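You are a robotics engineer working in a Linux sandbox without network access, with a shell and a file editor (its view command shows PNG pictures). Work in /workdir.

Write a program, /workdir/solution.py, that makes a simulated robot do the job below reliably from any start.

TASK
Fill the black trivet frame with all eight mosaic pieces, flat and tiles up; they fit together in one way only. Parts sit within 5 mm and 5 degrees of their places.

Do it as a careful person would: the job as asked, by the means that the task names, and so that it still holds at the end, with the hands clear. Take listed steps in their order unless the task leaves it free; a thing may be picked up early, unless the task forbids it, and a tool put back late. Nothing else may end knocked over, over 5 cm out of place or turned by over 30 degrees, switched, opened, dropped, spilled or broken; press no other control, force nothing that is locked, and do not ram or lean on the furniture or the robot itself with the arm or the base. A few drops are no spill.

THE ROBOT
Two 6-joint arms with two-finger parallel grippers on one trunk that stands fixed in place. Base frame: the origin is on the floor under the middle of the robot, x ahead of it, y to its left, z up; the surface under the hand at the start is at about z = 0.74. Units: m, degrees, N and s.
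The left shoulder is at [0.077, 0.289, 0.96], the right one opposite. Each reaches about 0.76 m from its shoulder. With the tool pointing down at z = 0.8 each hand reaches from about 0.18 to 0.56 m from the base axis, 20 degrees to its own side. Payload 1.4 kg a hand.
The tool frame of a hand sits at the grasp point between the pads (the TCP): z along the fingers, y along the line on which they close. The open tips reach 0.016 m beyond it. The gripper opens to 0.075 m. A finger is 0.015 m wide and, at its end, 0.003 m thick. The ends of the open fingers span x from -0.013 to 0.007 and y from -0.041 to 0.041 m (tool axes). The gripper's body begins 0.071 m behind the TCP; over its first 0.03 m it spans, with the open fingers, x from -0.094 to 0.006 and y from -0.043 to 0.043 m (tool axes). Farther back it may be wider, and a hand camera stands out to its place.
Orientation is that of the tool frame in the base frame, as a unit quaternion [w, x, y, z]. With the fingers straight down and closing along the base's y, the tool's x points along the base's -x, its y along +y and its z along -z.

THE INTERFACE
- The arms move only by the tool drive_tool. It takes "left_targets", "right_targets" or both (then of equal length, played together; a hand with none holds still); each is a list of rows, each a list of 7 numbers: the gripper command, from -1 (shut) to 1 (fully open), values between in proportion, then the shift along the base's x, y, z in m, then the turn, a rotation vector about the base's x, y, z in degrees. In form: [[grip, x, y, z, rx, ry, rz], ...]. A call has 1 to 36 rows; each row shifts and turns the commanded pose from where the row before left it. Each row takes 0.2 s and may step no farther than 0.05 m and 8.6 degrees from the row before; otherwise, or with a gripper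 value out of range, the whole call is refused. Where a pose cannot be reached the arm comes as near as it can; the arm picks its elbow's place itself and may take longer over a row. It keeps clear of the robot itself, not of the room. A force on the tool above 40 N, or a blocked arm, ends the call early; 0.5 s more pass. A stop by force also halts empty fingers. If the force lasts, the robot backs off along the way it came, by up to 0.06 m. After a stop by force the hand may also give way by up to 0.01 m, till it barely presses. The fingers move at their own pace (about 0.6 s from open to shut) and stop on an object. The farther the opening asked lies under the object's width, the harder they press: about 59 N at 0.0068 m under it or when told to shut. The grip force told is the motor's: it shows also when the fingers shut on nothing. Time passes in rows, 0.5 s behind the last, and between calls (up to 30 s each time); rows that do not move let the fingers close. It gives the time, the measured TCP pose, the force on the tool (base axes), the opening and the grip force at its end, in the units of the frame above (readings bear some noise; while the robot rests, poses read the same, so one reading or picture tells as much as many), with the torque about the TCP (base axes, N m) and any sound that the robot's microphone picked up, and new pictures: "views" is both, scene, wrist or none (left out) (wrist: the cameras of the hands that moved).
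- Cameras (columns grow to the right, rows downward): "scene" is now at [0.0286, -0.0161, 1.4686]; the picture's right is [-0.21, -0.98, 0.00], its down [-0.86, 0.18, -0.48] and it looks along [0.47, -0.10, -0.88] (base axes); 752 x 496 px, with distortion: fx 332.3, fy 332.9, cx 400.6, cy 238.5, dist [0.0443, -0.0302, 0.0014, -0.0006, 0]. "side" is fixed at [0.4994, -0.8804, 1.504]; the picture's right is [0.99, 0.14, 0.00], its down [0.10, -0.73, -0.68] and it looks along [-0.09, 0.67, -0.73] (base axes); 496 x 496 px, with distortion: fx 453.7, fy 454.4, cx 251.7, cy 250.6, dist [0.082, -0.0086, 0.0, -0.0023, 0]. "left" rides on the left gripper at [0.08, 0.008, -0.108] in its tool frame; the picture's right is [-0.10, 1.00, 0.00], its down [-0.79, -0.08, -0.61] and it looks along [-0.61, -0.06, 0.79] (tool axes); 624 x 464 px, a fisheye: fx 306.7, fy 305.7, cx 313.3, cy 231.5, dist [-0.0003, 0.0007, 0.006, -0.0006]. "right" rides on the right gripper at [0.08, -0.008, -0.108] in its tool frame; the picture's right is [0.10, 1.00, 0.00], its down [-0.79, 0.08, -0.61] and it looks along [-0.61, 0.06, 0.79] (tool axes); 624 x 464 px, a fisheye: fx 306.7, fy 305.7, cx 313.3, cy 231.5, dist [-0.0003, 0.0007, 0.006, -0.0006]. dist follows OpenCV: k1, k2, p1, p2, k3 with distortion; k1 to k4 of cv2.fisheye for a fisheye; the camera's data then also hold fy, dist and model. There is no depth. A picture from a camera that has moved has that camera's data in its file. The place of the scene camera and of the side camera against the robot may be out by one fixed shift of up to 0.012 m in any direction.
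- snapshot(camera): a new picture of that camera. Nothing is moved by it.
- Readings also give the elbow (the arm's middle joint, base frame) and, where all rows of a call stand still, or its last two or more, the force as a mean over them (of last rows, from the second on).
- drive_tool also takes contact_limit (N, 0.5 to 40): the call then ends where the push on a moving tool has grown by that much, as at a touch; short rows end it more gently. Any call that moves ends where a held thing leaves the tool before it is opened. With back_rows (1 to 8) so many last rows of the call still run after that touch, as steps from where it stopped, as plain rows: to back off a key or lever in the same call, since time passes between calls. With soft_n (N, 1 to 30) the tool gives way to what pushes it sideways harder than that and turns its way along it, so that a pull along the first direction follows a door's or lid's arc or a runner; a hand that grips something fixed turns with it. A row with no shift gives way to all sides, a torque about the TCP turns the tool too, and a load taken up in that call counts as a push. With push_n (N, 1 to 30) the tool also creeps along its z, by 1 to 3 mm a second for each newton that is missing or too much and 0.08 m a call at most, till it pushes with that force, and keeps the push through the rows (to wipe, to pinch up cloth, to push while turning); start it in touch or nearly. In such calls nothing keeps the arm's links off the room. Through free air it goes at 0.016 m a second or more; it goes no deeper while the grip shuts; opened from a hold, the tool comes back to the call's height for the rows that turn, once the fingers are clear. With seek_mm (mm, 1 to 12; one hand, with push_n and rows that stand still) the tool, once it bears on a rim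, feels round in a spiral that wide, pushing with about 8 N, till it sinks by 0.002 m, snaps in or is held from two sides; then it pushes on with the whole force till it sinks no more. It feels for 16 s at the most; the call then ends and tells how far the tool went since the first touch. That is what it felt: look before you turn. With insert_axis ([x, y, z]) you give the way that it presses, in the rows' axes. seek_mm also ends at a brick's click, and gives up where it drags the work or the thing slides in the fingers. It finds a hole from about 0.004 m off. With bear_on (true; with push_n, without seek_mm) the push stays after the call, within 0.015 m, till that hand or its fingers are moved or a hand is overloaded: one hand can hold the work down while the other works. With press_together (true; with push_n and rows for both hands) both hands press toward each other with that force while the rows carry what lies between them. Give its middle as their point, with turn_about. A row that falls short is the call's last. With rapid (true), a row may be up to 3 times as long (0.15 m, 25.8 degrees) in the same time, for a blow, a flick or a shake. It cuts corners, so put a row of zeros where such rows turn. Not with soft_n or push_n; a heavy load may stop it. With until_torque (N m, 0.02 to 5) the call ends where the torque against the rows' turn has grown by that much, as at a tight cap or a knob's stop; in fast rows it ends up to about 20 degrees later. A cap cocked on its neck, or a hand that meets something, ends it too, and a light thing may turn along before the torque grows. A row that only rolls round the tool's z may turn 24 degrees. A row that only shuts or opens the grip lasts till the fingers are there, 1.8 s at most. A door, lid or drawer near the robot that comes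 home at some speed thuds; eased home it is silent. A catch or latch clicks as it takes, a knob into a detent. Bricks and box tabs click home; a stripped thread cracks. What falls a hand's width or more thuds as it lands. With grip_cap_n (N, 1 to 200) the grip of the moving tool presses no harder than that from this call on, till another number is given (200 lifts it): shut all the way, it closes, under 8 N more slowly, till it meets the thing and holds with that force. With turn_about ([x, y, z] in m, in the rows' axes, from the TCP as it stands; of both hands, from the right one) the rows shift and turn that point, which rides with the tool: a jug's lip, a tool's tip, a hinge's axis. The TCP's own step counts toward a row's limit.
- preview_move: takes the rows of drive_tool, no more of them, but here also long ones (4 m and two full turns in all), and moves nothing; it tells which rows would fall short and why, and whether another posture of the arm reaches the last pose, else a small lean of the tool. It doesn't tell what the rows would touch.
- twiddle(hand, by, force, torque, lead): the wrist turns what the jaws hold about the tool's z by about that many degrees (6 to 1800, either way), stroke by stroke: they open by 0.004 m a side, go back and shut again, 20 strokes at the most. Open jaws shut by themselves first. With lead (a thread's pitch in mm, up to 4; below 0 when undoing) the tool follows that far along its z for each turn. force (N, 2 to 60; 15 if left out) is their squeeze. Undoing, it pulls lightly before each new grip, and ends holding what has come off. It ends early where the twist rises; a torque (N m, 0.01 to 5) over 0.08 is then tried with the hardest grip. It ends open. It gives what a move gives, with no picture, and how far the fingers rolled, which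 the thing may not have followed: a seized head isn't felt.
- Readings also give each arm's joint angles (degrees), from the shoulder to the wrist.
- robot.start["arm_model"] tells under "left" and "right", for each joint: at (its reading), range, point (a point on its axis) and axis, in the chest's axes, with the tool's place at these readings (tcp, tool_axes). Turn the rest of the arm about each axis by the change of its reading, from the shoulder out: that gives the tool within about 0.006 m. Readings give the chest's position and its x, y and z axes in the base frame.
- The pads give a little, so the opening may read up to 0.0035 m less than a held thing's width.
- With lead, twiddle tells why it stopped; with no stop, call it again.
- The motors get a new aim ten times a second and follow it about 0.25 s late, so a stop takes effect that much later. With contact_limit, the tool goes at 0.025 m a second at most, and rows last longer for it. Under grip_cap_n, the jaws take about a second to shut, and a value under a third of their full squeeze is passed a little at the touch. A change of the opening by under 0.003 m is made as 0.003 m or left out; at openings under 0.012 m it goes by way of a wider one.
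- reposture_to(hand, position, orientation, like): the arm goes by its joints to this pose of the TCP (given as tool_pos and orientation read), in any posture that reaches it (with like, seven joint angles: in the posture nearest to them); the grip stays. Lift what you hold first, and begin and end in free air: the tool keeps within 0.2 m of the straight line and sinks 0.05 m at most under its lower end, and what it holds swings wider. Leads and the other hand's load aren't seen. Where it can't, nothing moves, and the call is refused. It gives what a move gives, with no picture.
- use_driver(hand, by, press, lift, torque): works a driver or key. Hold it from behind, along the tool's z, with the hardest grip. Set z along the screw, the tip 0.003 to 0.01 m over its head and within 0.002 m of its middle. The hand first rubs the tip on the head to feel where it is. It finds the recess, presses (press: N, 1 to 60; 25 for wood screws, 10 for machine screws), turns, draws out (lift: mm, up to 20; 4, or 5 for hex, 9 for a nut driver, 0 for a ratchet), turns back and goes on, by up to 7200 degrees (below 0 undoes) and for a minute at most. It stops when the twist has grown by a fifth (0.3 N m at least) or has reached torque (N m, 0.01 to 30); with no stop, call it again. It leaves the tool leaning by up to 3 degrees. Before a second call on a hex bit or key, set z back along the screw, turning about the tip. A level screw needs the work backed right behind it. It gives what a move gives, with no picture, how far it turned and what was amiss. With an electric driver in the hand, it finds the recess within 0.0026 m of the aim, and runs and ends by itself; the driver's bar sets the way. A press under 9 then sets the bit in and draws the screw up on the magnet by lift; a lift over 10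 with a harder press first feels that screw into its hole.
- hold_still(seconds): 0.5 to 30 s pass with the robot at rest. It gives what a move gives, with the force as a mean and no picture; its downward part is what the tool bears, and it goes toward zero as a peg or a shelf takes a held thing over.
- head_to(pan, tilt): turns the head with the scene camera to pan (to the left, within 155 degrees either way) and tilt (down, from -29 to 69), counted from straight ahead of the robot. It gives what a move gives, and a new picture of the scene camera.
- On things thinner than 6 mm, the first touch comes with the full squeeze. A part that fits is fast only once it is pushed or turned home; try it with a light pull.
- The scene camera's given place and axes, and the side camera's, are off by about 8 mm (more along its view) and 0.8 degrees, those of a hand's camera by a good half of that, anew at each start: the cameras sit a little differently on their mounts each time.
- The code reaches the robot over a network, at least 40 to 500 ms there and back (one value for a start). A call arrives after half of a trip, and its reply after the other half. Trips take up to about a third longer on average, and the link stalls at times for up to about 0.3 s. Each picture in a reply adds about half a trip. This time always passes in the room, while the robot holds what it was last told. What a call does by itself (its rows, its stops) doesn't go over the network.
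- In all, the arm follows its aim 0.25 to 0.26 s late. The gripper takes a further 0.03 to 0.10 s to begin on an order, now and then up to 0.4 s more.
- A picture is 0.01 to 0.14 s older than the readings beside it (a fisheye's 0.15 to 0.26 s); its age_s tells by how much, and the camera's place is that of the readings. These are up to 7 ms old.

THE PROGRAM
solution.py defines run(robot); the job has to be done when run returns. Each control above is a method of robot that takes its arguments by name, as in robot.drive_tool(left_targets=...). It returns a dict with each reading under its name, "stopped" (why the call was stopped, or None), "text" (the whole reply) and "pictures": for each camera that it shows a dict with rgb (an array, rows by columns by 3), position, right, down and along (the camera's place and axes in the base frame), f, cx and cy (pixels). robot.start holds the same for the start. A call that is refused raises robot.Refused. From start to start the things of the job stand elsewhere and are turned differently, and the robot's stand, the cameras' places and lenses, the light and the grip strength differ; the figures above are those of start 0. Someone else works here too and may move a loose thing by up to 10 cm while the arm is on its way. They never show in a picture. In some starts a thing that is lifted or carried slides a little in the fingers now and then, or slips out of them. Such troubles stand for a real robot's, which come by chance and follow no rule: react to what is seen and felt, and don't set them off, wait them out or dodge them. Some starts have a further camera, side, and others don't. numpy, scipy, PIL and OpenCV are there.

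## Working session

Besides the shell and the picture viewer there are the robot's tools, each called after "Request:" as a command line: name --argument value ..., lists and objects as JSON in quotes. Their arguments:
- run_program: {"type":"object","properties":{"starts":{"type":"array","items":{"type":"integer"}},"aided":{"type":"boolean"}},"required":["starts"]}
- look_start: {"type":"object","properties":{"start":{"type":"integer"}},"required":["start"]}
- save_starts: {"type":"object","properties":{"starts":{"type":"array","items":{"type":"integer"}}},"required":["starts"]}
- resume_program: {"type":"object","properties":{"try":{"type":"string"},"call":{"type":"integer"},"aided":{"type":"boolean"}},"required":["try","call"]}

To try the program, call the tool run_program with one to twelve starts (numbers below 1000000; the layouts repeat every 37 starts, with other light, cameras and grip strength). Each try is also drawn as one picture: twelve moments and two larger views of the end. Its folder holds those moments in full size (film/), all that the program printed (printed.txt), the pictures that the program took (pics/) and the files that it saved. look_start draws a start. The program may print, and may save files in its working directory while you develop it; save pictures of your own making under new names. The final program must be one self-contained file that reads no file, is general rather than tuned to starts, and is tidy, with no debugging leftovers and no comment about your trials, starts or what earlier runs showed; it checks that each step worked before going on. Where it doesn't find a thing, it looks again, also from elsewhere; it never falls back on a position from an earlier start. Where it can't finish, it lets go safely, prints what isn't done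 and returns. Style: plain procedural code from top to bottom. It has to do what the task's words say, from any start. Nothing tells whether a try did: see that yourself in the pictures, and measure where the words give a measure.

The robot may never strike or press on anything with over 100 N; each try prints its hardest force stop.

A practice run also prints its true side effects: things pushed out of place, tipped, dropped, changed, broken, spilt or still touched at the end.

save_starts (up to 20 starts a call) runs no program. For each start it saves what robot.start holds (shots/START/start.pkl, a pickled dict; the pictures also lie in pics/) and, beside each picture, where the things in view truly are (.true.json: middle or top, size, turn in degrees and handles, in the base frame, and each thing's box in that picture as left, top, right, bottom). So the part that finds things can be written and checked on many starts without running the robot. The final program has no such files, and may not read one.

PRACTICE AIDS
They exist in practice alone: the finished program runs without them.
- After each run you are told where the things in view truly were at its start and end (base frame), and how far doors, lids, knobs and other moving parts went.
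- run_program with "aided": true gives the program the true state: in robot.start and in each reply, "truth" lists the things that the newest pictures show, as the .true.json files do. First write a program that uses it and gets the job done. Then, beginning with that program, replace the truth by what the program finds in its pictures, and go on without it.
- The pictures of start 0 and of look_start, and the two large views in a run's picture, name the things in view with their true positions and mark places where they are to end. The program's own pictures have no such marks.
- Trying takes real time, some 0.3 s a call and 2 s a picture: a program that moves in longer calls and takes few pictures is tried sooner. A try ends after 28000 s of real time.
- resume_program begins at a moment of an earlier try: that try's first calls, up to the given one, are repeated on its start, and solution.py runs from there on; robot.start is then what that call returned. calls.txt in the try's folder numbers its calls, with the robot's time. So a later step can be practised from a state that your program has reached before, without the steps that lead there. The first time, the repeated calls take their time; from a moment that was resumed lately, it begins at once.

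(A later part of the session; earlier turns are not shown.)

```bash
cd /workdir/dev; cat arm.py
```

```text
from vis import *
import itertools
from types import SimpleNamespace
# ---------------------------------------------------------------- the arms

HANDS = ("left", "right")
WRIST_IN_TOOL = np.array([-0.044, 0.0, -0.1663])
WRIST_LINK = 0.074
DOWN = np.diag([-1.0, 1.0, -1.0])
OPEN_WIDTH = 0.075
TIP = np.array([0.0056, 0.0, 0.016])
CARRY_HEIGHT = 0.042
SWING_RADIUS = 0.43
TRIM = np.array([0.003, 0.003, 0.003, 0.01, 0.01, 0.01])


def tool_turn(yaw, lean):
    """The tool pointing down, its fingers leaning away from its camera by lean, heading for yaw."""
    return turn(UP * yaw) @ turn([0, -lean, 0]) @ DOWN


def heading(tools):
    return np.arctan2(-tools[..., 0, 1], tools[..., 1, 1])


def read_tool(reply, hand):
    w, x, y, z = reply[hand + "_orientation"]
    return pose(reply[hand + "_tool_pos"], Rotation.from_quat([x, y, z, w]).as_matrix())


def make_arm(start, hand):
    """What is known of an arm: its links, where it is read and commanded, and how far it truly lies off."""
    points = np.array(start["arm_model"][hand]["point"]) + start["chest position"]
    read = read_tool(start, hand)
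    return SimpleNamespace(
        hand=hand, side=1 if hand == "left" else -1, axis=points[0] * [1, 1, 0],
        shoulder=np.array([np.linalg.norm((points[1] - points[0])[:2]), points[1, 2]]),
        upper=np.linalg.norm(points[3] - points[1]), fore=np.linalg.norm(points[4] - points[3]),
        read=read, command=read, error=np.zeros(6), mount=inverse(read) @ camera_pose(start["pictures"][hand]),
        calibrated=False, opening=OPEN_WIDTH, width=start[hand + "_width"], sighted=np.eye(4), view=None, held=None, hold=None, gripped=0.0)


def bearing(arm, tools):
    """The direction in which the arm points when its tool has this pose."""
    wrist = tools[..., :3, 3] + tools[..., :3, :3] @ WRIST_IN_TOOL - arm.axis
    return np.arctan2(wrist[..., 1], wrist[..., 0])


def leeway(arm, tools):
    """How far tool poses lie inside the arm's reach, in m (a degree of a joint counts as 2 mm)."""
    wrist = tools[..., :3, 3] + tools[..., :3, :3] @ WRIST_IN_TOOL - arm.axis
    radius = np.hypot(wrist[..., 0], wrist[..., 1])
    out = wrist * [1, 1, 0] / radius[..., None]
    x, z = tools[..., :3, 0], tools[..., :3, 2]
    lean = np.arctan2((z * out).sum(-1), -z[..., 2])
    swing = np.arcsin((z * np.cross(UP, out)).sum(-1))
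    inward = -out * np.cos(lean)[..., None] - UP * np.sin(lean)[..., None]
    roll = np.arccos(np.clip((x * inward).sum(-1), -1, 1))
    ahead = radius - WRIST_LINK * np.sin(lean) - arm.shoulder[0]
    above = wrist[..., 2] + WRIST_LINK * np.cos(lean) - arm.shoulder[1]
    span = np.hypot(ahead, above)
    fold = np.arccos(np.clip((span ** 2 + arm.fore ** 2 - arm.upper ** 2) / (2 * span * arm.fore), -1, 1))
    pitch = 76 + np.degrees(np.arctan2(above, ahead) - fold - lean)
    angles = np.minimum.reduce([118 - np.degrees(roll), 88 - np.abs(pitch), 80 - np.degrees(np.abs(swing)),
                                100 - np.degrees(np.abs(bearing(arm, tools)))])
    return np.minimum.reduce([arm.upper + arm.fore - span, span - 0.13, 0.002 * angles])


def corrected(arm, tools, sign):
    """Tool poses with the arm's error (true less read; it turns with the arm) added or taken off."""
    swing = turn(UP * np.reshape(bearing(arm, tools), (-1, 1)))
    result = tools.reshape(-1, 4, 4).copy()
    result[:, :3, :3] = turn(sign * swing @ arm.error[3:]) @ result[:, :3, :3]
    result[:, :3, 3] += sign * swing @ arm.error[:3]
    return result.reshape(tools.shape)


def true_tool(arm):
    return corrected(arm, arm.read, 1)


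def as_read(arm, tools):
    """What the arm reads when its tool truly has these poses."""
    return corrected(arm, tools, -1)


def shifted(t, shift):
    return pose(t[:3, 3] + shift, t[:3, :3])


def outward(arm, tool):
    way = bearing(arm, tool)
    return np.array([np.cos(way), np.sin(way), 0])


def distance_from(arm, t):
    return np.linalg.norm((t[:3, 3] - arm.axis)[:2])


def wrist_radius(arm, tool):
    """How far out the hand stands, taken halfway between the fingers and the wrist."""
    return distance_from(arm, tool @ pose(WRIST_IN_TOOL / 2))


def drawn_in(arm, tool, margin=0.006):
    """The pose, brought toward the arm's base as far as it takes to reach it."""
    while leeway(arm, tool) < margin and distance_from(arm, tool) > 0.35:
        tool = shifted(tool, -0.002 * outward(arm, tool))
    return tool


# ---------------------------------------------------------------- moving

class Trouble(Exception):
    """A step did not work out."""


def take_reply(job, reply):
    for arm in job.arms.values():
        arm.read, arm.width = read_tool(reply, arm.hand), reply[arm.hand + "_width"]
    job.reply = reply


def in_rows(start, poses):
    """The poses, with more put between those that lie too far apart for one row."""
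    for a, b in zip([start] + poses, poses):
        step = gap(b, a)
        count = int(max(np.linalg.norm(step[:3]) / 0.049, np.degrees(np.linalg.norm(step[3:])) / 8.5)) + 1
        yield from (nudged(a, step * k / count) for k in range(1, count + 1))


def follow(job, arm, poses, **options):
    """Drives a hand through these commanded poses and lets it come to rest; tells whether it got to the last."""
    poses = list(in_rows(arm.command, poses + poses[-1:]))
    while poses:
        batch, poses = poses[:36], poses[36:]
        steps = [gap(b, a) for a, b in zip([arm.command] + batch, batch)]
        grip = float(np.clip(2 * arm.opening / OPEN_WIDTH - 1, -1, 1))
        rows = [[grip, *s[:3].tolist(), *np.degrees(s[3:]).tolist()] for s in steps]
        reply = job.robot.drive_tool(**{arm.hand + "_targets": rows}, **options)
        take_reply(job, reply)
        if reply["stopped"] or "out of reach" in reply["text"]:
            arm.command = arm.read
            return False
        arm.command = batch[-1]
    return True


def path(arm, start, goal, pace):
    """Poses from start to goal, easing in and out, swinging about the arm's base and turning as the wrist allows."""
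    ends, ways, rolls = [], [], []
    for tool in (start, goal):
        ways.append(np.arctan2(*(tool[:3, 3] - arm.axis)[[1, 0]]))
        ends.append(flat([0, 0, 0], -ways[-1]) @ pose(-arm.axis) @ tool)
        rolls.append(wrap(heading(tool) - bearing(arm, tool)) + bearing(arm, tool) - ways[-1])
    swing, roll, shift = ways[1] - ways[0], rolls[1] - rolls[0], (ends[1] - ends[0])[:3, 3]
    rest = turn_of(turn(-UP * roll) @ ends[1][:3, :3] @ ends[0][:3, :3].T)
    length = np.hypot(np.linalg.norm(shift), swing * max(ends[0][0, 3], ends[1][0, 3]))
    count = int(1.5 * max(length / pace, np.degrees(abs(swing + roll) + np.linalg.norm(rest)) / 8)) + 1
    shares = np.arange(1, count + 1) / count
    return [flat(arm.axis, ways[0] + s * swing)
            @ pose(ends[0][:3, 3] + s * shift, turn(UP * roll * s) @ turn(rest * s) @ ends[0][:3, :3])
            for s in shares * shares * (3 - 2 * shares)]


def move(job, arm, goal, pace=0.015, **options):
    """Moves the tool to a commanded pose nearby."""
    return follow(job, arm, path(arm, arm.command, goal, pace), **options)


def rise(job, arm, height):
    move(job, arm, drawn_in(arm, shifted(arm.command, UP * height), 0.002), pace=max(0.005, height / 4))


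def lower(job, arm, depth):
    move(job, arm, shifted(arm.command, -UP * depth), pace=0.005, contact_limit=12)


def lowest_point(arm, tool):
    if arm.held:
        return apply(tool @ arm.hold, CELLS[arm.held])[:, 2].min()
    return apply(tool, TIP)[2]


def travel(job, arm, goal):
    """Takes the tool truly to about this pose, above the things on the table and clear of those further back."""
    goal = drawn_in(arm, as_read(arm, goal))
    change = gap(goal, arm.command)
    stops = [arm.command, goal]
    if np.linalg.norm(change[:2]) > 0.02 or np.linalg.norm(change[3:]) > 0.15:
        level = TABLE_Z + (CARRY_HEIGHT if arm.held else 0.06)
        highs = [shifted(t, UP * max(0, level - lowest_point(arm, corrected(arm, t, 1)))) for t in stops]
        swings = abs(bearing(arm, highs[0]) - bearing(arm, highs[1])) > 0.2
        back = 1 if swings else 0.07 * (np.linalg.norm(change[3:]) > 0.5)
        inner = [shifted(t, -outward(arm, t) * np.clip(wrist_radius(arm, t) - SWING_RADIUS, 0, back)) for t in highs]
        stops = [arm.command, highs[0], *inner, highs[1], goal]
    poses = [drawn_in(arm, p, 0.004) for a, b in zip(stops, stops[1:]) if np.abs(gap(a, b)).max() > 1e-4
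             for p in path(arm, a, b, 0.03 if arm.held else 0.045)]
    return follow(job, arm, poses or [goal])


def steer(job, arm, goal, across=0.0015, upright=0.001, tries=4, **options):
    """Brings the tool truly to a pose nearby, making up for friction by the readings; tells whether it got there."""
    aim = as_read(arm, goal)
    for _ in range(tries):
        free = move(job, arm, aim, pace=0.008, **options)
        miss = gap(goal, true_tool(arm))
        if np.linalg.norm(miss[:2]) < across and abs(miss[2]) < upright:
            return True
        if not free:
            break
        aim = nudged(as_read(arm, goal), np.clip(gap(aim, as_read(arm, goal)) + 0.7 * miss, -TRIM, TRIM))
    return False


def set_opening(job, arm, opening):
    arm.opening = opening
    follow(job, arm, [arm.command])


def park(job, arm):
    """Lifts the hand and swings it out to its own side, out of the way and of the scene camera's view."""
    way = arm.side * np.radians(60)
    goal = pose(arm.axis + [0.28 * np.cos(way), 0.28 * np.sin(way), TABLE_Z + 0.17], tool_turn(way, 0))
    for _ in range(3):
        if np.linalg.norm(gap(goal, arm.read)[:3]) > 0.03:
            travel(job, arm, goal)


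def call_on(job, arm):
    """Clears the way for this arm."""
    for other in job.arms.values():
        if other is not arm:
            park(job, other)


# ---------------------------------------------------------------- looking

ON_TABLE = np.array([0.02, 0.02, 1e-5, 1e-4, 1e-4, 0.2])
IN_POCKET = np.array([0.0015, 0.0015, 1e-5, 1e-4, 1e-4, 0.03])
ANYHOW = np.array([0.02, 0.02, 0.01, 0.1, 0.1, 0.2])
FIXED = np.full(6, 1e-6)


def hand_view(job, arm):
    picture = job.robot.snapshot(camera=arm.hand)["pictures"][arm.hand]
    return make_view(picture, gripper_mask(picture, arm.mount, arm.width))


def see_held(arm, view):
    """Measures how the piece sits in the fingers, and masks it in the view; tells whether it was made out."""
    name, camera = arm.held, arm.mount
    slack = {"camera": FIXED, name: np.array([0.002, 0.002, 0.002, 0.03, 0.04, 0.03])}
    _, found, quality = fit(view, camera, {name: arm.hold}, slack, widths=(2, 1.2, 0.7))
    hold, (count, share) = found[name], quality[name]
    if share < 0.8:
        slack[name] = np.array([0.005, 0.003, 0.005, 0.05, 0.15, 0.05])
        for sink, pitch in itertools.product((0, 0.004), (0, -0.15, 0.15)):
            guess = pose(TIP, turn([0, pitch, 0])) @ pose(-TIP) @ shifted(arm.hold, -sink * arm.hold[:3, 2])
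            score, guess = match(view, camera, {name: guess}, guess, 0.009, [0.0], 0.0015)
            _, found, quality = fit(view, camera, guess, slack, widths=(3, 2, 1.2, 0.7))
            if score > 0.25 and quality[name][1] > share + 0.06:
                hold, (count, share) = found[name], quality[name]
    LOG("held", name, "%d/%.2f" % (count, share), gap(hold, arm.hold) * UNITS)
    seen = count >= 10 and share > 0.55
    if seen:
        arm.hold = hold
    corners = np.array(list(itertools.product((-1, 1), repeat=3)))
    for middle, half in zip(*boxes_of(name)):
        pixels = project(view, apply(inverse(camera) @ arm.hold, middle + corners * (half + 0.0012)))
        cv2.fillConvexPoly(view["clear"], cv2.convexHull(np.round(pixels).astype(np.int32)), 0)
    return seen


def settle(job, arm, camera, things, doubt, coarse=()):
    """Fits the camera and these things to the hand's view, leaving out those that do not fit: (worth, camera, places)."""
    tray = ["frame"] + job.placed
    for _ in range(2):
        slack = {n: IN_POCKET if n in tray else ANYHOW if n in job.askew else ON_TABLE for n in things}
        slack["frame"], slack["camera"] = FIXED, np.maximum(doubt, ON_TABLE * ("frame" in things))
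        others = {n: t for n, t in job.things.items() if n not in things and n != arm.held}
        fitted, places, quality = fit(arm.view, camera, things, slack, others, coarse + WIDTHS)
        counts, shares = np.array([quality[n] for n in things if n in tray] + [(0, 0)]).T
        whole = counts.sum() >= 20 and counts @ shares > 0.7 * counts.sum()
        good = [n for n, (count, share) in quality.items() if (whole if n in tray else count >= 15 and share > 0.7)]
        if len(good) == len(things):
            break
        things = {n: things[n] for n in good}
    QUALITY.update(quality)  # dev
    return sum(quality[n][0] * (quality[n][1] - 0.5) for n in good), fitted, {n: places[n] for n in good}


def look(job, arm, reach=0.012):
    """Updates the hand's true pose and the places of the things near it; returns the names of those made out."""
    MARKS.clear()  # dev
    view = arm.view = hand_view(job, arm)
    KEEP(job, arm, reach, view)
    seen = [arm.held] if arm.held and see_held(arm, view) else []
    moved = gap(arm.read, arm.sighted)
    moved = min(1.0, np.linalg.norm(moved[:3]) / 0.3 + np.linalg.norm(moved[3:]) / 2)
    doubt = FIXED + [0, 0, 0.001 + 0.008 * moved, 0.004 + 0.03 * moved, 0.004 + 0.03 * moved, 0]
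    yaws = np.radians(np.arange(-9, 10, 3) if reach < 0.03 else np.arange(-16, 17, 4))
    tray = [n for n in ["frame"] + job.placed if n in job.things]
    things = {}
    for group in [tray] + [[n] for n in job.things if n not in tray and n != arm.held]:
        camera, guess = true_tool(arm) @ arm.mount, {n: job.things[n] for n in group}
        if np.linalg.norm(gap(guess[group[0]], arm.read)[:2]) > (0.3 if group is tray else 0.22):
            continue
        options = [(camera, guess)]
        span = reach if group[0] in job.checked else max(reach, 0.03)
        score, guess = match(view, camera, guess, guess[group[0]], span, yaws, min(max(span / 12, 0.0015), 0.005))
        if group is not tray:
            things.update(guess if score > 0.35 else {})
            continue
        if score > 0.25:
            slack = {"frame": FIXED, "camera": np.maximum(doubt, ON_TABLE)}
            inside = {n: t for n, t in guess.items() if n != "frame"}
            options += [(camera, guess), (fit(view, camera, {"frame": guess["frame"]}, slack, inside, (12, 8, 5))[0], guess)]
        _, camera, found = max((settle(job, arm, *option, doubt) for option in options), key=lambda fitted: fitted[0])
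        if found:
            update_map(job, arm, camera, found)
            things = {n: job.things[n] for n in found}
    starts = [()] if "frame" in things or moved < 0.2 else [(), (14, 14, 9, 9)]
    _, camera, found = max((settle(job, arm, true_tool(arm) @ arm.mount, things, doubt, coarse) for coarse in starts),
                           key=lambda fitted: fitted[0])
    LOG("look", " ".join("%s %d/%.2f" % (n, *QUALITY[n]) for n in found), view=view)
    if found:
        update_map(job, arm, camera, found)
    return seen + list(found)


def update_map(job, arm, camera, found):
    """Enters what a picture showed: the map is laid so that the hand stands where it is read."""
    tool = camera @ inverse(arm.mount)
    swing = np.median([gap(job.things[n], t)[5] for n, t in found.items()])
    swing = np.clip(swing + gap(tool, arm.read)[5], -0.1, 0.1) - gap(tool, arm.read)[5]
    laid = flat(arm.read[:3, 3] * [1, 1, 0], swing) @ pose(-tool[:3, 3] * [1, 1, 0])
    found = {n: laid @ t for n, t in found.items()}
    arm.error = (gap(laid @ tool, arm.read).reshape(2, 3) @ turn(UP * bearing(arm, arm.read))).ravel()
    arm.sighted = arm.read
    anchors = [n for n in found if n in job.checked]
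    shift = np.median([gap(found[n], job.things[n])[:3] for n in anchors or found], 0) * [1, 1, 0]
    shift *= np.linalg.norm(shift) < (0.025 if anchors else 0.06)
    job.things = {n: found.get(n, shifted(t, shift)) for n, t in job.things.items()}
    job.ground_origin = job.ground_origin + shift[:2]
    job.checked |= set(found)


def calibrate(job, arm):
    """Finds where the hand's camera truly sits."""
    picture = job.robot.snapshot(camera=arm.hand)["pictures"][arm.hand]
    mount, share = fit_mount(picture, inverse(arm.read) @ camera_pose(picture), arm.width)
    LOG("mount", arm.hand, gap(mount, arm.mount) * UNITS, "%.2f" % share)
    if share > 0.55:
        arm.mount, arm.calibrated = mount, True


QUALITY = {}  # dev
UNITS = np.array([1e3, 1e3, 1e3, 57.3, 57.3, 57.3])  # dev
def LOG(*a, **k): pass  # dev
def KEEP(*a, **k): pass  # dev
```

```bash
cd /workdir/dev; cat plan.py
```

```text
from arm import *
# ---------------------------------------------------------------- choosing grips and routes

ORDER = ["white", "green", "teal", "orange", "grey", "yellow", "red", "blue"]
GRIP_DEPTH = 0.007
LEANS = np.radians([5, 15, 22, 28, 34, 40])
FINGER = np.array([[x, y * thick, z] for z, back, thick in ((0.016, -0.0034, 0.0033), (0.008, -0.011, 0.0046),
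                                                            (0.0, -0.018, 0.006), (-0.012, -0.03, 0.0085))
                   for x in (0.0056, (0.0056 + back) / 2, back) for y in (0, 1)])
SHUT_FINGERS = np.array([[x, y * (0.0026 + 0.19 * up), 0.016 - up] for up in np.arange(0, 0.025, 0.002)
                         for x in (0.0056, -0.0034 - 0.92 * up) for y in (-1, 1)])
HAND_HULL = np.array([[x, y, -0.071] for x in (-0.094, 0.006) for y in (-0.043, 0.043)]
                     + [[x, y, z] for x, z in ((0.094, -0.094), (0.11, -0.118)) for y in (-0.028, 0.028)])
GROUND_STEP, PUSH_STEP = 0.005, 0.002
RELAY_COST = 2.5


def finger_points(*openings):
    one = np.concatenate([FINGER + [0, opening / 2, 0] for opening in openings])
    return np.r_[one, one * [1, -1, 1]]


def footprint(name):
    return (np.zeros((1, 3)), np.full((1, 3), FRAME_HALF)) if name == "frame" else boxes_of(name)


def clearance(points, things):
    """How far the nearest of these points stays from the things."""
    least = 1.0
    for name, place in things.items():
        middles, halves = boxes_of(name)
        outside = np.abs(apply(inverse(place), points)[:, None] - middles) - halves
        least = min(least, outside.max(-1).min())
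    return least


def headroom(points, things):
    """How far these points can sink before one of them meets a thing or the table."""
    least = (points[:, 2] - TABLE_Z).min()
    for name, place in things.items():
        middles, halves = boxes_of(name)
        outside = np.abs(apply(inverse(place), points)[:, None] - middles)[..., :2] - halves[:, :2]
        above = outside.max(-1).min(-1) < 0.002
        if above.any():
            least = min(least, apply(inverse(place), points[above])[:, 2].min() - 2 * halves[0, 2])
    return least


def grips_of(name):
    """Ways to hold a piece: the tool's poses in the piece's frame, the widths gripped, and how awkward each is."""
    cells, grips = CELLS[name], []
    earlier = {n: pose(HOME[n] - HOME[name] + UP * TABLE_Z) for n in ORDER[:ORDER.index(name)]}
    for quarter, (ahead, across) in enumerate(zip(AXES, PITCH * np.roll(AXES, -1, 0))):
        runs = [(c + (n - 1) / 2 * across, n) for c in cells for n in (1, 2)
                if has_cell(name, c + (n - 1) * across) and not has_cell(name, c - across)
                and not has_cell(name, c + n * across)]
        runs += [((a + b) / 2, n) for a, n in runs for b, m in runs
                 if n == m and np.linalg.norm(b - a - PITCH * ahead) < 0.001]
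        for middle, count in runs:
            lever = np.sqrt(np.mean(((cells - middle) ** 2).sum(1)))
            for lean in LEANS:
                rotation = tool_turn(quarter * np.pi / 2, lean)
                tip = middle - ahead * (0.007 - 0.008 * lean) + UP * (PIECE_H - GRIP_DEPTH)
                grip, width = pose(tip - rotation @ TIP, rotation), count * PITCH - 0.001
                hemmed = headroom(apply(grip, finger_points(width, width + 0.01)) + UP * TABLE_Z, earlier) < 0
                grips.append((grip, width, (lever / 0.035) ** 2 + abs((cells.mean(0) - middle) @ ahead) / 0.03
                              + (np.degrees(lean) - 12) ** 2 / 250 + hemmed))
    return tuple(np.array(column) for column in zip(*grips))


GRIPS = {n: grips_of(n) for n in PIECES}


def others_than(job, name):
    return {n: t for n, t in job.things.items() if n != name}


def in_frame(job, name, place):
    """The middles of the piece's cells, along the frame's sides from its middle."""
    return apply(inverse(job.things["frame"]) @ place, CELLS[name])[:, :2]


def over_frame(job, name):
    return np.abs(in_frame(job, name, job.things[name])).max(1).min() < FRAME_HALF


def heights(name, place):
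    """How high the underside of each of the piece's cells is above the table."""
    return apply(place, CELLS[name])[:, 2] - TABLE_Z


def seat_of(frame, name):
    return frame @ pose(HOME[name] + UP * FLOOR_H)


def inward_of(name):
    """The way in the frame that leads away from the rims which the piece's seat lies against."""
    edge = 2.4 * PITCH
    return (SOLVED[name].min(0) < -edge) * 1.0 - (SOLVED[name].max(0) > edge)


def reach_cost(arm, tools):
    """How awkward these true tool poses are for the arm; infinite where it cannot take them."""
    tools = as_read(arm, tools)
    margin = leeway(arm, tools)
    roll = np.degrees(wrap(heading(tools) - bearing(arm, tools)))
    cramped = ramp(np.linalg.norm((tools[..., :3, 3] - 0.24 * tools[..., :3, 2] - arm.axis)[..., :2], axis=-1), 0.24, 0.14)
    return np.where(margin > 0.004, (roll / 90) ** 2 + 5 * ramp(margin, 0.03, 0.004) ** 2 + 6 * cramped ** 2, np.inf)


def seating_costs(arm, name, frame):
    """For each grip, how awkward it is to seat the piece with it."""
    grips, _, awkward = GRIPS[name]
    return reach_cost(arm, seat_of(frame, name) @ grips) + awkward


def choose_quarter(job):
    """Turns the map's frame by the quarter that puts the pieces' seats best within reach."""
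    frames = [job.things["frame"] @ flat([0, 0, 0], q * np.pi / 2) for q in range(4)]
    costs = [sum(min(50, *(seating_costs(arm, n, frame).min() for arm in job.arms.values())) for n in PIECES)
             for frame in frames]
    arm = min(job.arms.values(), key=lambda a: distance_from(a, frames[0]))
    costs = [c + 2 * abs(outward(arm, pose(f[:3, 3], DOWN)) @ f[:3, 1]) for c, f in zip(costs, frames)]
    LOG("quarter", np.round(costs, 1))
    job.things["frame"] = frames[int(np.argmin(costs))]


def bare_ground(job, points):
    """How far each point lies from the table's edge and from things that are no part of the job."""
    return sample(job.ground, (points[..., 1::-1] - job.ground_origin[::-1]) / GROUND_STEP)


def room_at(job, name, points):
    """How much of the table is free for this piece around each point."""
    room = bare_ground(job, points) - 0.012
    for other, place in others_than(job, name).items():
        middles, halves = footprint(other)
        outside = np.maximum(np.abs(apply(inverse(place), points)[..., None, :] - middles) - halves, 0)[..., :2]
        room = np.minimum(room, np.linalg.norm(outside, axis=-1).min(-1) - (0 if other in job.checked else 0.008))
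    return room


def free_spots(job, name):
    """Poses on the bare table where the piece could be set down for a new grip, and what speaks against each."""
    points = np.array([[x, y, TABLE_Z] for x in np.arange(0.24, 0.56, 0.02) for y in np.arange(-0.56, 0.4, 0.02)])
    room = room_at(job, name, points) - np.linalg.norm(CELLS[name], axis=1).max() - 0.018
    spots = [(flat(p, yaw), 3 * ramp(r, 0.04, 0.005) ** 2 + 8 * ramp(p[0], 0.44, 0.6) ** 2)
             for p, r in zip(points, room) if r > 0.005 for yaw in np.radians(np.arange(0, 360, 30))]
    return tuple(np.array(column) for column in zip(*spots)) if spots else (np.zeros((0, 4, 4)), np.zeros(0))


def routes(job, name):
    """For each hand and grip, the cost of getting the held piece to its seat, and the spot to set it down on first
    (None if it can be seated at once)."""
    grips, _, awkward = GRIPS[name]
    spots, against = free_spots(job, name)
    direct = {h: seating_costs(arm, name, job.things["frame"]) + job.shunned[name, h] for h, arm in job.arms.items()}
    if not len(spots):
        return {h: (direct[h], [None] * len(grips)) for h in HANDS}
    at_spots = {h: reach_cost(arm, spots[:, None] @ grips) + 0.2 * awkward for h, arm in job.arms.items()}
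    onward = direct
    for _ in range(2):
        worth = np.minimum(*((at_spots[h] + onward[h]).min(1) for h in HANDS)) + against + RELAY_COST
        by_spot = {h: at_spots[h] + worth[:, None] for h in HANDS}
        onward = {h: np.minimum(direct[h], by_spot[h].min(0)) for h in HANDS}
    return {h: (onward[h], [None if d <= o else spots[i] for d, o, i in zip(direct[h], onward[h], by_spot[h].argmin(0))])
            for h in HANDS}


def plan(job, name, hands=HANDS):
    """The hand and grip to take the piece with, or None if there is none."""
    grips, widths, awkward = GRIPS[name]
    tools, others, onward = job.things[name] @ grips, others_than(job, name), routes(job, name)
    room = np.array([clearance(apply(t, finger_points(w, w + 0.014)), others) for t, w in zip(tools, widths)])
    tight = np.where(room > 0.001, 4 * ramp(room, 0.008, 0.001) ** 2, np.inf)
    costs = np.array([reach_cost(job.arms[h], tools) + tight + 0.2 * awkward + job.shunned[name, h] + onward[h][0]
                      for h in hands])
    row, grip = np.unravel_index(costs.argmin(), costs.shape)
    if np.isinf(costs[row, grip]):
        return None
    LOG("plan", name, hands[row], grip, "lean %d" % np.degrees(LEANS[grip % len(LEANS)]), "cost %.1f" % costs[row, grip],
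        "direct" if onward[hands[row]][1][grip] is None else onward[hands[row]][1][grip][:2, 3])
    return SimpleNamespace(arm=job.arms[hands[row]], grip=grip, spot=onward[hands[row]][1][grip])


# ---------------------------------------------------------------- choosing pushes

def pose_beside(job, arm, name, edge, normal):
    """The tool's pose with its shut fingertips dipped beside this point of a piece's top edge: (cost, pose)."""
    depth = min(0.007, edge[2] - TABLE_Z - (FLOOR_H + PIECE_H + 0.001) * (heights(name, job.things[name]).max() > 0.011))
    out, options = np.arctan2(*(edge - arm.axis)[[1, 0]]), [(np.inf, None)]
    for roll, lean in itertools.product((0, -45, 45, -90, 90), range(5, 58, 4) if depth > 0.002 else ()):
        rotation = turn(UP * out) @ turn([0, -np.radians(lean), 0]) @ tool_turn(np.radians(roll), 0)
        fingers = SHUT_FINGERS @ rotation.T
        tip = fingers[fingers[:, 2].argmin()]
        sunk = fingers[fingers[:, 2] < tip[2] + depth]
        middle = (sunk.min(0) + sunk.max(0)) / 2 * [1, 1, 0]
        origin = edge - middle + (0.003 - ((sunk - middle) @ normal).min()) * normal - (tip[2] + depth) * UP
        tool = pose(origin, rotation)
        hull, margin = apply(tool, HAND_HULL), leeway(arm, as_read(arm, tool))
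        if margin > 0.003 and hull[:, 2].min() > TABLE_Z + 0.022 and clearance(fingers + origin, job.things) > 0:
            slope = (tip @ normal - (sunk @ normal).min()) / depth
            options.append((slope + (0.007 - depth) / 0.004 + (lean / 50) ** 2 + abs(roll) / 400
                            + 0.4 * ramp(margin, 0.02, 0.003) + 1.5 * ramp(bare_ground(job, hull), 0.02, 0).mean(), tool))
    return min(options, key=lambda option: option[0])


def slid(cells, edge, normal, way):
    """The places of a piece's cells, step by step, while a fingertip pushes this way on its edge and does not slip."""
    spread, track = ((cells - cells.mean(0)) ** 2).sum(1).mean(), []
    while len(track) < 45:
        middle = cells.mean(0)
        swing = np.cross(UP, edge - middle)
        force = way - swing * (swing @ way) / (spread + swing @ swing)
        if -force @ normal < 0.87 * np.linalg.norm(force):
            break
        spin = turn(UP * PUSH_STEP * (swing @ force) / spread)
        cells = (cells - middle) @ spin.T + middle + PUSH_STEP * force
        edge, normal = edge + PUSH_STEP * way, spin @ normal
        track.append(cells)
    return np.array(track)


def choose_push(job, arm, name, costs_of):
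    """The tool's pose beside the piece and its stroke from there that leave the piece best off by costs_of."""
    place, options = job.things[name], []
    for cell, side in itertools.product(CELLS[name], AXES):
        if has_cell(name, cell + PITCH * side):
            continue
        edge, normal = apply(place, cell + PIECE_HALF * side + PIECE_H * UP), turn(UP * yaw_of(place)) @ side
        awkward, tool = pose_beside(job, arm, name, edge, normal)
        for slant in np.radians(np.arange(-40, 41, 10)) if tool is not None else ():
            way = turn(UP * slant) @ -normal
            track = slid(apply(place, CELLS[name]), edge, normal, way)
            strokes = [way * (0.005 + PUSH_STEP * k) for k in range(1, len(track) + 1)]
            if strokes:
                costs = costs_of(job, arm, name, track) + awkward + slant ** 2
                costs[leeway(arm, as_read(arm, np.array([shifted(tool, s) for s in strokes]))) < 0.003] = np.inf
                options.append((costs.min(), tool, strokes[costs.argmin()]))
    cost, tool, stroke = min(options + [(np.inf, None, None)], key=lambda option: option[0])
    if np.isinf(cost):
        raise Trouble("the fingertips cannot get at " + name)
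    return tool, stroke


def into_reach(job, arm, name, track):
    """What speaks against each place along a piece's track: being out of easy reach, or near other things."""
    distances = np.linalg.norm((track - arm.axis)[..., :2], axis=-1)
    rooms = room_at(job, name, track).min(1)
    return (18 * ramp((distances.min(1) + distances.mean(1)) / 2, 0.48, 0.78) + 8 * ramp(distances.min(1), 0.3, 0.2)
            + 4 * ramp(rooms, 0.04, 0) + np.cumsum(ramp(rooms, 0.01, -0.005)) * 0.1)


def onto_seat(job, arm, name, track):
    """What speaks against each place along a piece's track: being off its seat, which is sought a little downhill."""
    frame, slope = job.things["frame"], job.things[name][:3, 2] * [1, 1, 0]
    aim = apply(frame, SOLVED[name] + 0.001 * inward_of(name)) + 0.002 * slope / (np.linalg.norm(slope) + 0.03)
    return np.sqrt(((track - aim)[..., :2] ** 2).sum(-1).mean(1)) / 0.0007
```

```bash
cd /workdir/dev; cat act.py; cat hook.py; cat ev.py; cat t14.py
```

```text
from plan import *
import collections
# ---------------------------------------------------------------- the survey

WORK_ZONE = (0.16, 0.86, -0.78, 0.56)


def map_ground(job, view, camera):
    """Notes for each place on the table how far it is from the table's edge and from things that are no part of the job."""
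    xs, ys = np.arange(*WORK_ZONE[:2], GROUND_STEP), np.arange(*WORK_ZONE[2:], GROUND_STEP)
    grid = np.stack([*np.meshgrid(xs, ys, indexing="ij"), np.full((len(xs), len(ys)), TABLE_Z)], -1)
    bare = sample(view["table"], project(view, apply(inverse(camera), grid))) > 0.3
    for name, place in job.things.items():
        middles, halves = footprint(name)
        bare |= (np.abs(apply(inverse(place), grid)[..., None, :] - middles) - halves)[..., :2].max(-1).min(-1) < 0.025
    bare = cv2.morphologyEx(bare.astype(np.uint8), cv2.MORPH_CLOSE, np.ones((3, 3)))
    job.ground = cv2.distanceTransform(np.pad(bare, 1), cv2.DIST_L2, 5)[1:-1, 1:-1] * GROUND_STEP
    job.ground_origin = grid[0, 0, :2]


def overviews(job):
    """Views of the table, each with its camera's pose: from the head, from the side, and from both hands."""
    for arm in job.arms.values():
        park(job, arm)
    for pan in (-12, -35, 12):
        picture = job.robot.head_to(pan=pan, tilt=58)["pictures"]["scene"]
        yield make_view(picture), camera_pose(picture)
    if "side" in job.robot.start["pictures"]:
        picture = job.robot.snapshot(camera="side")["pictures"]["side"]
        yield make_view(picture), camera_pose(picture)
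    for arm in job.arms.values():
        for way in np.radians([30, -5, -40]) * arm.side:
            spot = arm.axis + [0.36 * np.cos(way), 0.36 * np.sin(way), TABLE_Z + 0.2]
            travel(job, arm, pose(spot, tool_turn(way, np.radians(10))))
            yield hand_view(job, arm), true_tool(arm) @ arm.mount
        park(job, arm)


def survey(job):
    """Draws the map anew: finds the frame with what is in it, and the loose pieces."""
    tray = {n: job.things[n] for n in ["frame"] + job.placed if n in job.things}
    scores = {n: 0.5 for n in ["frame"] + PIECES if n not in job.placed}
    sure = 0.74 + 0.03 * job.losses
    job.things, job.checked, job.ground = dict(tray), set(), None
    for view, camera in overviews(job):
        for name in [n for n in scores if scores[n] < sure]:
            if name in tray:
                found = match(view, camera, tray, tray[name], 0.15, np.radians(np.arange(-40, 41, 8)), 0.006)[1]
                score, found = match(view, camera, found, found[name], 0.008, np.radians(np.arange(-6, 7, 2)), 0.002)
                score += 0.15
            else:
                score, found = search(view, camera, name, WORK_ZONE)
            if score > scores[name]:
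                LOG("survey", name, "%.2f" % score, found[name][:2, 3] * 100, "%.0f" % np.degrees(yaw_of(found[name])))
                scores[name] = score
                job.things.update(found)
        if job.ground is None:
            map_ground(job, view, camera)
        if min(scores.values()) >= sure:
            break
    if "frame" not in job.things:
        raise Trouble("the frame is nowhere to be seen")
    job.askew = {n for n in scores if n in PIECES and n in job.things and over_frame(job, n)}
    job.stale = False


def nearest_arm(job, name):
    return min(job.arms.values(), key=lambda arm: distance_from(arm, job.things[name]))


def inspect(job, name, height=0.1):
    """Looks at a thing from close by with the nearer hand; returns that arm."""
    arm, place = nearest_arm(job, name), job.things[name]
    call_on(job, arm)
    arm.opening = OPEN_WIDTH
    way, lean = np.arctan2(*(place[:3, 3] - arm.axis)[[1, 0]]), 0.15 + 0.3 * ramp(distance_from(arm, place), 0.45, 0.65)
    travel(job, arm, pose([*place[:2, 3], TABLE_Z + height], tool_turn(way, lean)))
    sight(job, arm, name, 0.05)
    return arm


def sight(job, arm, name, reach=0.012):
    """Looks with the hand's camera, wider and wider till this thing is made out."""
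    if name in look(job, arm, reach):
        return
    if name == "frame":
        if any(name in look(job, arm, span) for span in (0.05, 0.13)):
            return
    else:
        x, y = job.things[name][:2, 3]
        score, found = search(arm.view, true_tool(arm) @ arm.mount, name, (x - 0.16, x + 0.16, y - 0.16, y + 0.16))
        if name in job.askew and see_askew(job, arm, name, reach):
            return
        job.things.update(found if score > 0.45 else {})
        if name in look(job, arm) or see_askew(job, arm, name, 0.015):
            return
    job.stale = True
    job.losses += 1
    raise Trouble("lost sight of " + name)


def see_askew(job, arm, name, reach):
    """Measures in the hand's last view a piece that may lie at any height and slant; tells whether it was made out."""
    camera, others, last = true_tool(arm) @ arm.mount, others_than(job, name), job.things[name]
    slack, best = {"camera": FIXED, name: ANYHOW}, (0, last)
    slants = [np.zeros(3)] + [s * a for s in (0.13, 0.3) for a in AXES]
    guesses = [last] + [pose([*last[:2, 3], TABLE_Z + height], turn(slant) @ turn(UP * yaw_of(last)))
                        for slant in slants for height in (0.008, 0.016, 0.024)]
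    for guess in guesses:
        score, found = 1.0, {name: guess}
        if guess is not last:
            score, found = match(arm.view, camera, found, flat(guess[:3, 3], 0), reach + 0.015,
                                 np.radians(np.arange(-15, 16, 5)), 0.002)
        if score > 0.35:
            _, found, quality = fit(arm.view, camera, found, slack, others)
            count, share = quality[name]
            best = max(best, (share * (count >= 15), found[name]), key=lambda b: b[0])
        if best[0] > 0.85:
            break
    LOG("askew", name, "%.2f" % best[0], "heights", heights(name, best[1]) * 1e3)
    if best[0] > 0.65:
        job.things[name] = best[1]
        job.askew.add(name)
    return best[0] > 0.65


# ---------------------------------------------------------------- taking and setting down

def carried(arm):
    return true_tool(arm) @ arm.hold


def check_hold(job, arm):
    """Makes sure that the piece is still in the fingers."""
    if arm.width < arm.gripped - 0.004:
        name, job.stale = arm.held, True
        let_go(job, arm)
        raise Trouble(name + " slipped out of the fingers")


def let_go(job, arm):
    """Opens the fingers a little and draws the hand up."""
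    job.things[arm.held], arm.held = carried(arm), None
    set_opening(job, arm, min(arm.gripped + 0.01, OPEN_WIDTH))
    rise(job, arm, 0.045)


def pick(job, name, choice):
    """Grips the piece and lifts it; returns the choice of grip and route as it stands after a close look."""
    arm, (grips, widths, _) = choice.arm, GRIPS[name]
    call_on(job, arm)
    arm.opening = OPEN_WIDTH
    travel(job, arm, shifted(job.things[name] @ grips[choice.grip], UP * 0.07))
    sight(job, arm, name, 0.05)
    choice = plan(job, name, [arm.hand])
    if choice is None:
        raise Trouble("no grip on " + name)
    grip, width = grips[choice.grip], widths[choice.grip]
    job.shunned[name, arm.hand][choice.grip] += 0.7
    arm.opening = width + 0.016
    travel(job, arm, shifted(job.things[name] @ grip, UP * 0.024))
    for _ in range(4):
        sight(job, arm, name)
        goal = job.things[name] @ grip
        miss = gap(goal, true_tool(arm))
        LOG("  pick miss", miss * UNITS)
        if np.linalg.norm(miss[:2]) < 0.006 and np.linalg.norm(miss[3:]) < 0.06:
            break
        steer(job, arm, drawn_in(arm, shifted(goal, UP * 0.02), 0.002), tries=1)
    steer(job, arm, shifted(goal, UP * 0.012), tries=1)
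    steer(job, arm, goal, across=0.002, upright=0.0012, contact_limit=14)
    miss = gap(inverse(job.things[name] @ grip) @ true_tool(arm) @ pose(TIP), pose(TIP))
    LOG("  at grasp", miss * UNITS)
    arm.hold = inverse(grip @ nudged(pose(TIP), miss * [1, 0, 1, 0, 1, 0]) @ pose(-TIP))
    set_opening(job, arm, 0)
    arm.held, arm.gripped = name, width
    if abs(arm.width + 0.001 - width) > 0.003:
        let_go(job, arm)
        raise Trouble("missed the grip on " + name)
    job.askew.discard(name)
    rise(job, arm, 0.025)
    check_hold(job, arm)
    look(job, arm)
    return choice


def set_down(job, arm, spot):
    """Lays the held piece on the table."""
    travel(job, arm, shifted(spot, UP * 0.034) @ inverse(arm.hold))
    check_hold(job, arm)
    before = job.things["frame"]
    look(job, arm, 0.04)
    check_hold(job, arm)
    spot = shifted(spot, gap(job.things["frame"], before)[:3])
    steer(job, arm, shifted(spot, UP * 0.01) @ inverse(arm.hold), tries=1, contact_limit=14)
    steer(job, arm, shifted(spot, -UP * 0.002) @ inverse(arm.hold), across=1, upright=0.002, tries=2, contact_limit=12)
    name = arm.held
    LOG("  set down", heights(name, carried(arm)) * 1e3)
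    let_go(job, arm)
    job.things[name] = flat([*job.things[name][:2, 3], TABLE_Z], yaw_of(job.things[name]))
    job.checked.discard(name)
    look(job, arm)


# ---------------------------------------------------------------- pushing a piece

def push(job, arm, name, costs_of):
    """Pushes a piece from the side with the shut fingertips."""
    arm.opening = 0
    for _ in range(3):
        travel(job, arm, shifted(choose_push(job, arm, name, costs_of)[0], UP * 0.03))
        sight(job, arm, name)
        tool, stroke = choose_push(job, arm, name, costs_of)
        if np.linalg.norm(gap(tool, true_tool(arm))[3:]) < 0.35:
            break
    travel(job, arm, shifted(tool, UP * 0.014))
    steer(job, arm, tool, across=0.002, upright=0.0012, contact_limit=14)
    if np.linalg.norm(gap(tool, true_tool(arm))[:3]) > 0.006:
        rise(job, arm, 0.045)
        raise Trouble("the fingertips do not get beside " + name)
    LOG("  push", name, "at", gap(true_tool(arm), tool) * UNITS, "by", stroke * 1e3, "tool z", tool[:3, 2] * 100)
    move(job, arm, shifted(arm.command, stroke), pace=0.006, contact_limit=25)
    LOG("  pushed", gap(true_tool(arm), tool) * UNITS)
    rise(job, arm, 0.045)
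    job.things[name] = shifted(job.things[name], 0.6 * stroke)


def drag(job, name):
    """Slides a piece that cannot be gripped where it lies to a better place."""
    arm = inspect(job, name)
    if plan(job, name) is None:
        push(job, arm, name, into_reach)
        sight(job, arm, name, 0.05)


# ---------------------------------------------------------------- seating a piece

HOVER_H, BESIDE_H = 0.030, 0.019


def side_gaps(job, name, cells):
    """The gaps between cells at these places in the frame and each cell of the other pieces in it."""
    others = np.concatenate([in_frame(job, n, job.things[n]) for n in job.placed if n != name] + [np.ones((1, 2))])
    return np.abs(cells[..., None, :] - others).max(-1) - 2 * PIECE_HALF


def rim_gap(cells):
    return POCKET_HALF - PIECE_HALF - np.abs(cells).max()


def entry_of(job, name):
    """The pose in the frame, near the seat, at which the piece passes its neighbours most freely, and the gap there."""
    line = np.arange(-0.009, 0.0091, 0.00025)
    shifts = np.stack(np.meshgrid(line, line), -1).reshape(-1, 1, 2)
    options = []
    for yaw in np.radians(np.arange(-3, 3.1, 1)):
        gaps = side_gaps(job, name, (CELLS[name] @ turn(UP * yaw).T + HOME[name])[:, :2] + shifts)
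        risk = np.exp(-gaps / 0.001).sum((1, 2)) + (shifts ** 2).sum((1, 2)) / 0.012 ** 2 + (yaw / 0.08) ** 2
        i = risk.argmin()
        options.append((risk[i], flat(HOME[name] + np.r_[shifts[i, 0], 0], yaw), gaps[i].min()))
    return min(options, key=lambda option: option[0])[1:]


def watch(job, arm, reach=0.012):
    """Looks at the held piece and the frame; returns the piece's cells in the frame and their heights."""
    check_hold(job, arm)
    sight(job, arm, "frame", reach)
    check_hold(job, arm)
    place = carried(arm)
    return in_frame(job, arm.held, place), heights(arm.held, place)


def hold_at(job, arm, place, height, **options):
    """Brings the held piece to a pose in the frame at this height."""
    steer(job, arm, job.things["frame"] @ shifted(place, UP * height) @ inverse(arm.hold), **options)


def enter(job, arm):
    """Lowers the held piece between its neighbours, to just above the rim."""
    name = arm.held
    travel(job, arm, job.things["frame"] @ shifted(entry_of(job, name)[0], UP * 0.036) @ inverse(arm.hold))
    cells, levels = watch(job, arm, 0.05)
    for attempt in range(30):
        entry, room = entry_of(job, name)
        free = side_gaps(job, name, cells).min()
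        off = gap(carried(arm), job.things["frame"] @ entry)
        LOG("  enter", attempt, "free %.1f of %.1f" % (min(free, 1) * 1e3, min(room, 1) * 1e3), "off", off * UNITS, "levels", levels * 1e3)
        if levels.max() < 0.0222 and free > -0.001:
            return
        aimed = free > min(0.0018, room - 0.0006) and np.linalg.norm(off[:2]) < 0.006 and np.ptp(levels) < 0.0025
        if aimed:
            lower(job, arm, levels.mean() - BESIDE_H)
        else:
            if levels.min() < 0.026:
                rise(job, arm, HOVER_H - levels.min())
            hold_at(job, arm, entry, HOVER_H, across=max(0.0005, min(room, 0.003) / 2), upright=0.002)
        cells, levels = watch(job, arm)
    raise Trouble(name + " does not pass its neighbours")


def home_in(job, arm):
    """Pushes the held piece in from over the rim and lowers it as far as the fingers can go."""
    name = arm.held
    target = pose(HOME[name] + 0.0018 * inward_of(name))
    cells, levels = in_frame(job, name, carried(arm)), heights(name, carried(arm))
    for attempt in range(12):
        off = np.abs(cells - apply(target, CELLS[name])[:, :2]).max()
        fingers = apply(true_tool(arm), finger_points(arm.gripped, arm.gripped + 0.01))
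        depth = min(levels.min() - FLOOR_H, headroom(fingers, {n: job.things[n] for n in ["frame"] + job.placed}))
        LOG("  home", attempt, "rim %.1f off %.1f depth %.1f" % (rim_gap(cells) * 1e3, off * 1e3, depth * 1e3), "levels", levels * 1e3)
        inside = levels.max() < FRAME_H - 0.002
        if not inside and (rim_gap(cells) < 0.0011 - 0.0001 * attempt or off > 0.0022 + 0.0002 * attempt):
            if levels.min() < 0.0165:
                rise(job, arm, BESIDE_H - levels.min())
            hold_at(job, arm, target, BESIDE_H, across=0.001, upright=0.0015, tries=3, contact_limit=15)
        elif depth > 0.002:
            lower(job, arm, depth)
        else:
            return
        cells, levels = watch(job, arm)


def is_seated(job, name):
    place = job.things[name]
    return (heights(name, place).max() < FLOOR_H + 0.003
            and np.abs(in_frame(job, name, place) - SOLVED[name][:, :2]).max() < 0.008)


def seat(job, arm):
    """Puts the held piece in its place and checks that it lies there."""
    name = arm.held
    enter(job, arm)
    home_in(job, arm)
    let_go(job, arm)
    job.things[name] = flat([*job.things[name][:2, 3], TABLE_Z + FLOOR_H], yaw_of(job.things[name]))
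    job.askew.add(name)
    sight(job, arm, "frame")
    see_askew(job, arm, name, 0.005)
    LOG("  seated?", name, is_seated(job, name), gap(job.things[name], seat_of(job.things["frame"], name)) * UNITS)
    if is_seated(job, name):
        job.things[name] = flat([*job.things[name][:2, 3], TABLE_Z + FLOOR_H], yaw_of(job.things[name]))
        job.askew.discard(name)
        job.placed.append(name)


# ---------------------------------------------------------------- the job

def begin(robot):
    job = SimpleNamespace(robot=robot, arms={h: make_arm(robot.start, h) for h in HANDS}, things={}, placed=[],
                          checked=set(), askew=set(), stale=True, turned=False, losses=0,
                          shunned={(n, h): np.zeros(len(GRIPS[n][0])) for n in PIECES for h in HANDS})
    take_reply(job, robot.start)
    for arm in job.arms.values():
        calibrate(job, arm)
    return job


def step(job):
    """Does the next thing that the job needs."""
    if job.stale:
        survey(job)
    if not job.turned:
        inspect(job, "frame")
        choose_quarter(job)
        job.turned = True
    name = next(n for n in ORDER if n not in job.placed)
    choice = plan(job, name)
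    if choice is None:
        drag(job, name)
        return
    choice = pick(job, name, choice)
    if choice.spot is None:
        seat(job, choice.arm)
    else:
        set_down(job, choice.arm, choice.spot)
import sys,os,pickle,time,copy,numpy as np,cv2
from dbg import draw
np.set_printoptions(precision=1,suppress=True,linewidth=220)
class Wrap:
    def __init__(s,robot):
        s._r=robot; s.start=robot.start; s.Refused=robot.Refused; s.n=0; s.log=[]; s.last=robot.start; s.keep=[]
    def __getattr__(s,k):
        f=getattr(s._r,k)
        def g(**kw):
            r=f(**kw); s.n+=1
            if r.get('stopped') or 'out of reach' in r['text']: print('   !call',s.n,k,(r.get('stopped') or '')[:110],[l for l in r['text'].split('\n') if 'out of reach' in l])
            snd=[l for l in r['text'].split('\n') if 'sound' in l or 'heard' in l or 'thud' in l]
            if snd: print('   !sound',s.n,snd)
            s.log.append((k,kw,{a:({c:{x:y for x,y in p.items() if x!='rgb'} for c,p in b.items()} if a=='pictures' else b) for a,b in r.items()}))
            s.last=r
            return r
        return g
def state(job):
    d={k:v for k,v in vars(job).items() if k not in('robot','reply','arms')}
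    d['arms']={h:type(a)(**{**vars(a),'view':None}) for h,a in job.arms.items()}
    return copy.deepcopy(d)
def install(robot,images=True,n0=0):
    import arm,plan,act
    w=Wrap(robot); w.n=n0; os.makedirs('dbg',exist_ok=True)
    def LOG(*a,view=None):
        print('[%d]'%w.n,*a)
        if view is not None and images: cv2.imwrite('dbg/%04d.jpg'%w.n,draw(view,arm.MARKS,s=1.5),[1,80])
    def KEEP(job,a,reach,view):
        d=state(job); d.pop('ground',None); d.pop('shunned',None)
        w.keep.append((w.n,a.hand,reach,d,{k:v for k,v in w.last['pictures'][a.hand].items() if k!='rgb'}))
    for m in(arm,plan,act): m.LOG=LOG; m.KEEP=KEEP
    return w
def save(job,tag=None):
    pickle.dump(state(job),open(f'state_{tag or job.robot.n}.pkl','wb')); print('--- saved at call',job.robot.n,'clock',job.reply.get('clock'),'placed',len(job.placed))
def dump(w):
    pickle.dump((w.log,w.keep),open('log.pkl','wb'))
def load(robot,fn):
    from types import SimpleNamespace
    return SimpleNamespace(robot=robot,reply=robot.start,**pickle.load(open(fn,'rb')))
import sys,vis,arm,act
from act import *
from data import *
np.set_printoptions(precision=1,suppress=True,linewidth=200)
def replay(run,verbose=False):
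    """re-run the looks with the hold carried along from the grasp"""
    TR=truths(run); H=[];Pl=[]; carry=None; lost=0
    for e in looks(run):
        job=job_of(e); a=job.arms[e.hand]
        if a.held:
            if carry is None or carry[0]!=a.held: carry=(a.held,a.hold,a.hold)
            a.hold,a.first_hold=carry[1:]
        else: carry=None
        msg=[]; arm.LOG=lambda *x,**k: msg.append(' '.join(map(str,x[1:3] if x[0]=='held' else x[1:])))
        seen=look(job,a,e.reach); eye=(true_tool(a)@a.mount)[:3,3]
        est={n:job.things[n] for n in seen if n!=a.held}
        if a.held: carry=(a.held,a.hold,a.first_hold)
        near=np.linalg.norm(gap(job.things['frame'],true_tool(a))[:2])<.1
        lost+=near and 'frame' not in seen
        r=None
        if 'frame' in est and near:
            for n in job.placed:
                r=rel_errors(TR[e.n],est,eye,n,['frame'])
                if r is not None: Pl.append(r)
            r=None
            if a.held:
                r=rel_errors(TR[e.n],{**est,a.held:carried(a)},eye,a.held,['frame']+job.placed)
                if r is not None: H.append(r)
        if verbose and near: print(e.n,a.held,r,' | '.join(msg))
    return H,Pl,lost
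def report(runs,verbose=False):
    R=[replay(r,verbose) for r in runs]
    for k,t in enumerate(('held  ','placed')):
        X=np.array([x for r in R for x in r[k]])
        if len(X): X[:,4]-=X[:,5]; X=X[:,:5]; print(t,len(X),'mean',X.mean(0).round(2).tolist(),'sd',X.std(0).round(2).tolist(),'max',abs(X).max(0))
    print('lost',sum(r[2] for r in R))
if __name__=='__main__': report([a for a in sys.argv[1:] if a!='-v'],'-v' in sys.argv)
from act import *
from data import *
import sys,pickle
np.set_printoptions(precision=2,suppress=True,linewidth=200)
run,n,name=sys.argv[1],int(sys.argv[2]),sys.argv[3]
e=[e for e in looks(run) if e.n==n][0]; job=job_of(e); arm=job.arms[e.hand]
job.ground=np.ones((200,300),np.float32)
place=job.things[name]; out=outward(arm,pose(place[:3,3],DOWN))
print(np.linalg.norm((apply(place,CELLS[name])-arm.axis)[:,:2],axis=1)*100,'error',arm.error*UNITS)
c0=into_reach(job,arm,name,apply(place,CELLS[name])[None])[0]
for i,cell in enumerate(CELLS[name]):
  for side in AXES:
    if has_cell(name, cell + PITCH * side): continue
    edge, normal = apply(place, cell + PIECE_HALF * side + PIECE_H * UP), turn(UP * yaw_of(place)) @ side
    aw,tool=pose_beside(job,arm,name,edge,normal); g=[]
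    for slant in np.radians(np.arange(-40, 41, 10)):
        tr=slid(apply(place, CELLS[name]), edge, normal, turn(UP * slant) @ -normal)
        g.append('%d/%.1f'%(2*len(tr),(c0-into_reach(job,arm,name,tr)).max()) if len(tr) else '-')
    print(i,'n.out %.2f'%(normal@out),'r %.3f'%distance_from(arm,pose(edge)),'awk %.1f'%aw,*g)
```

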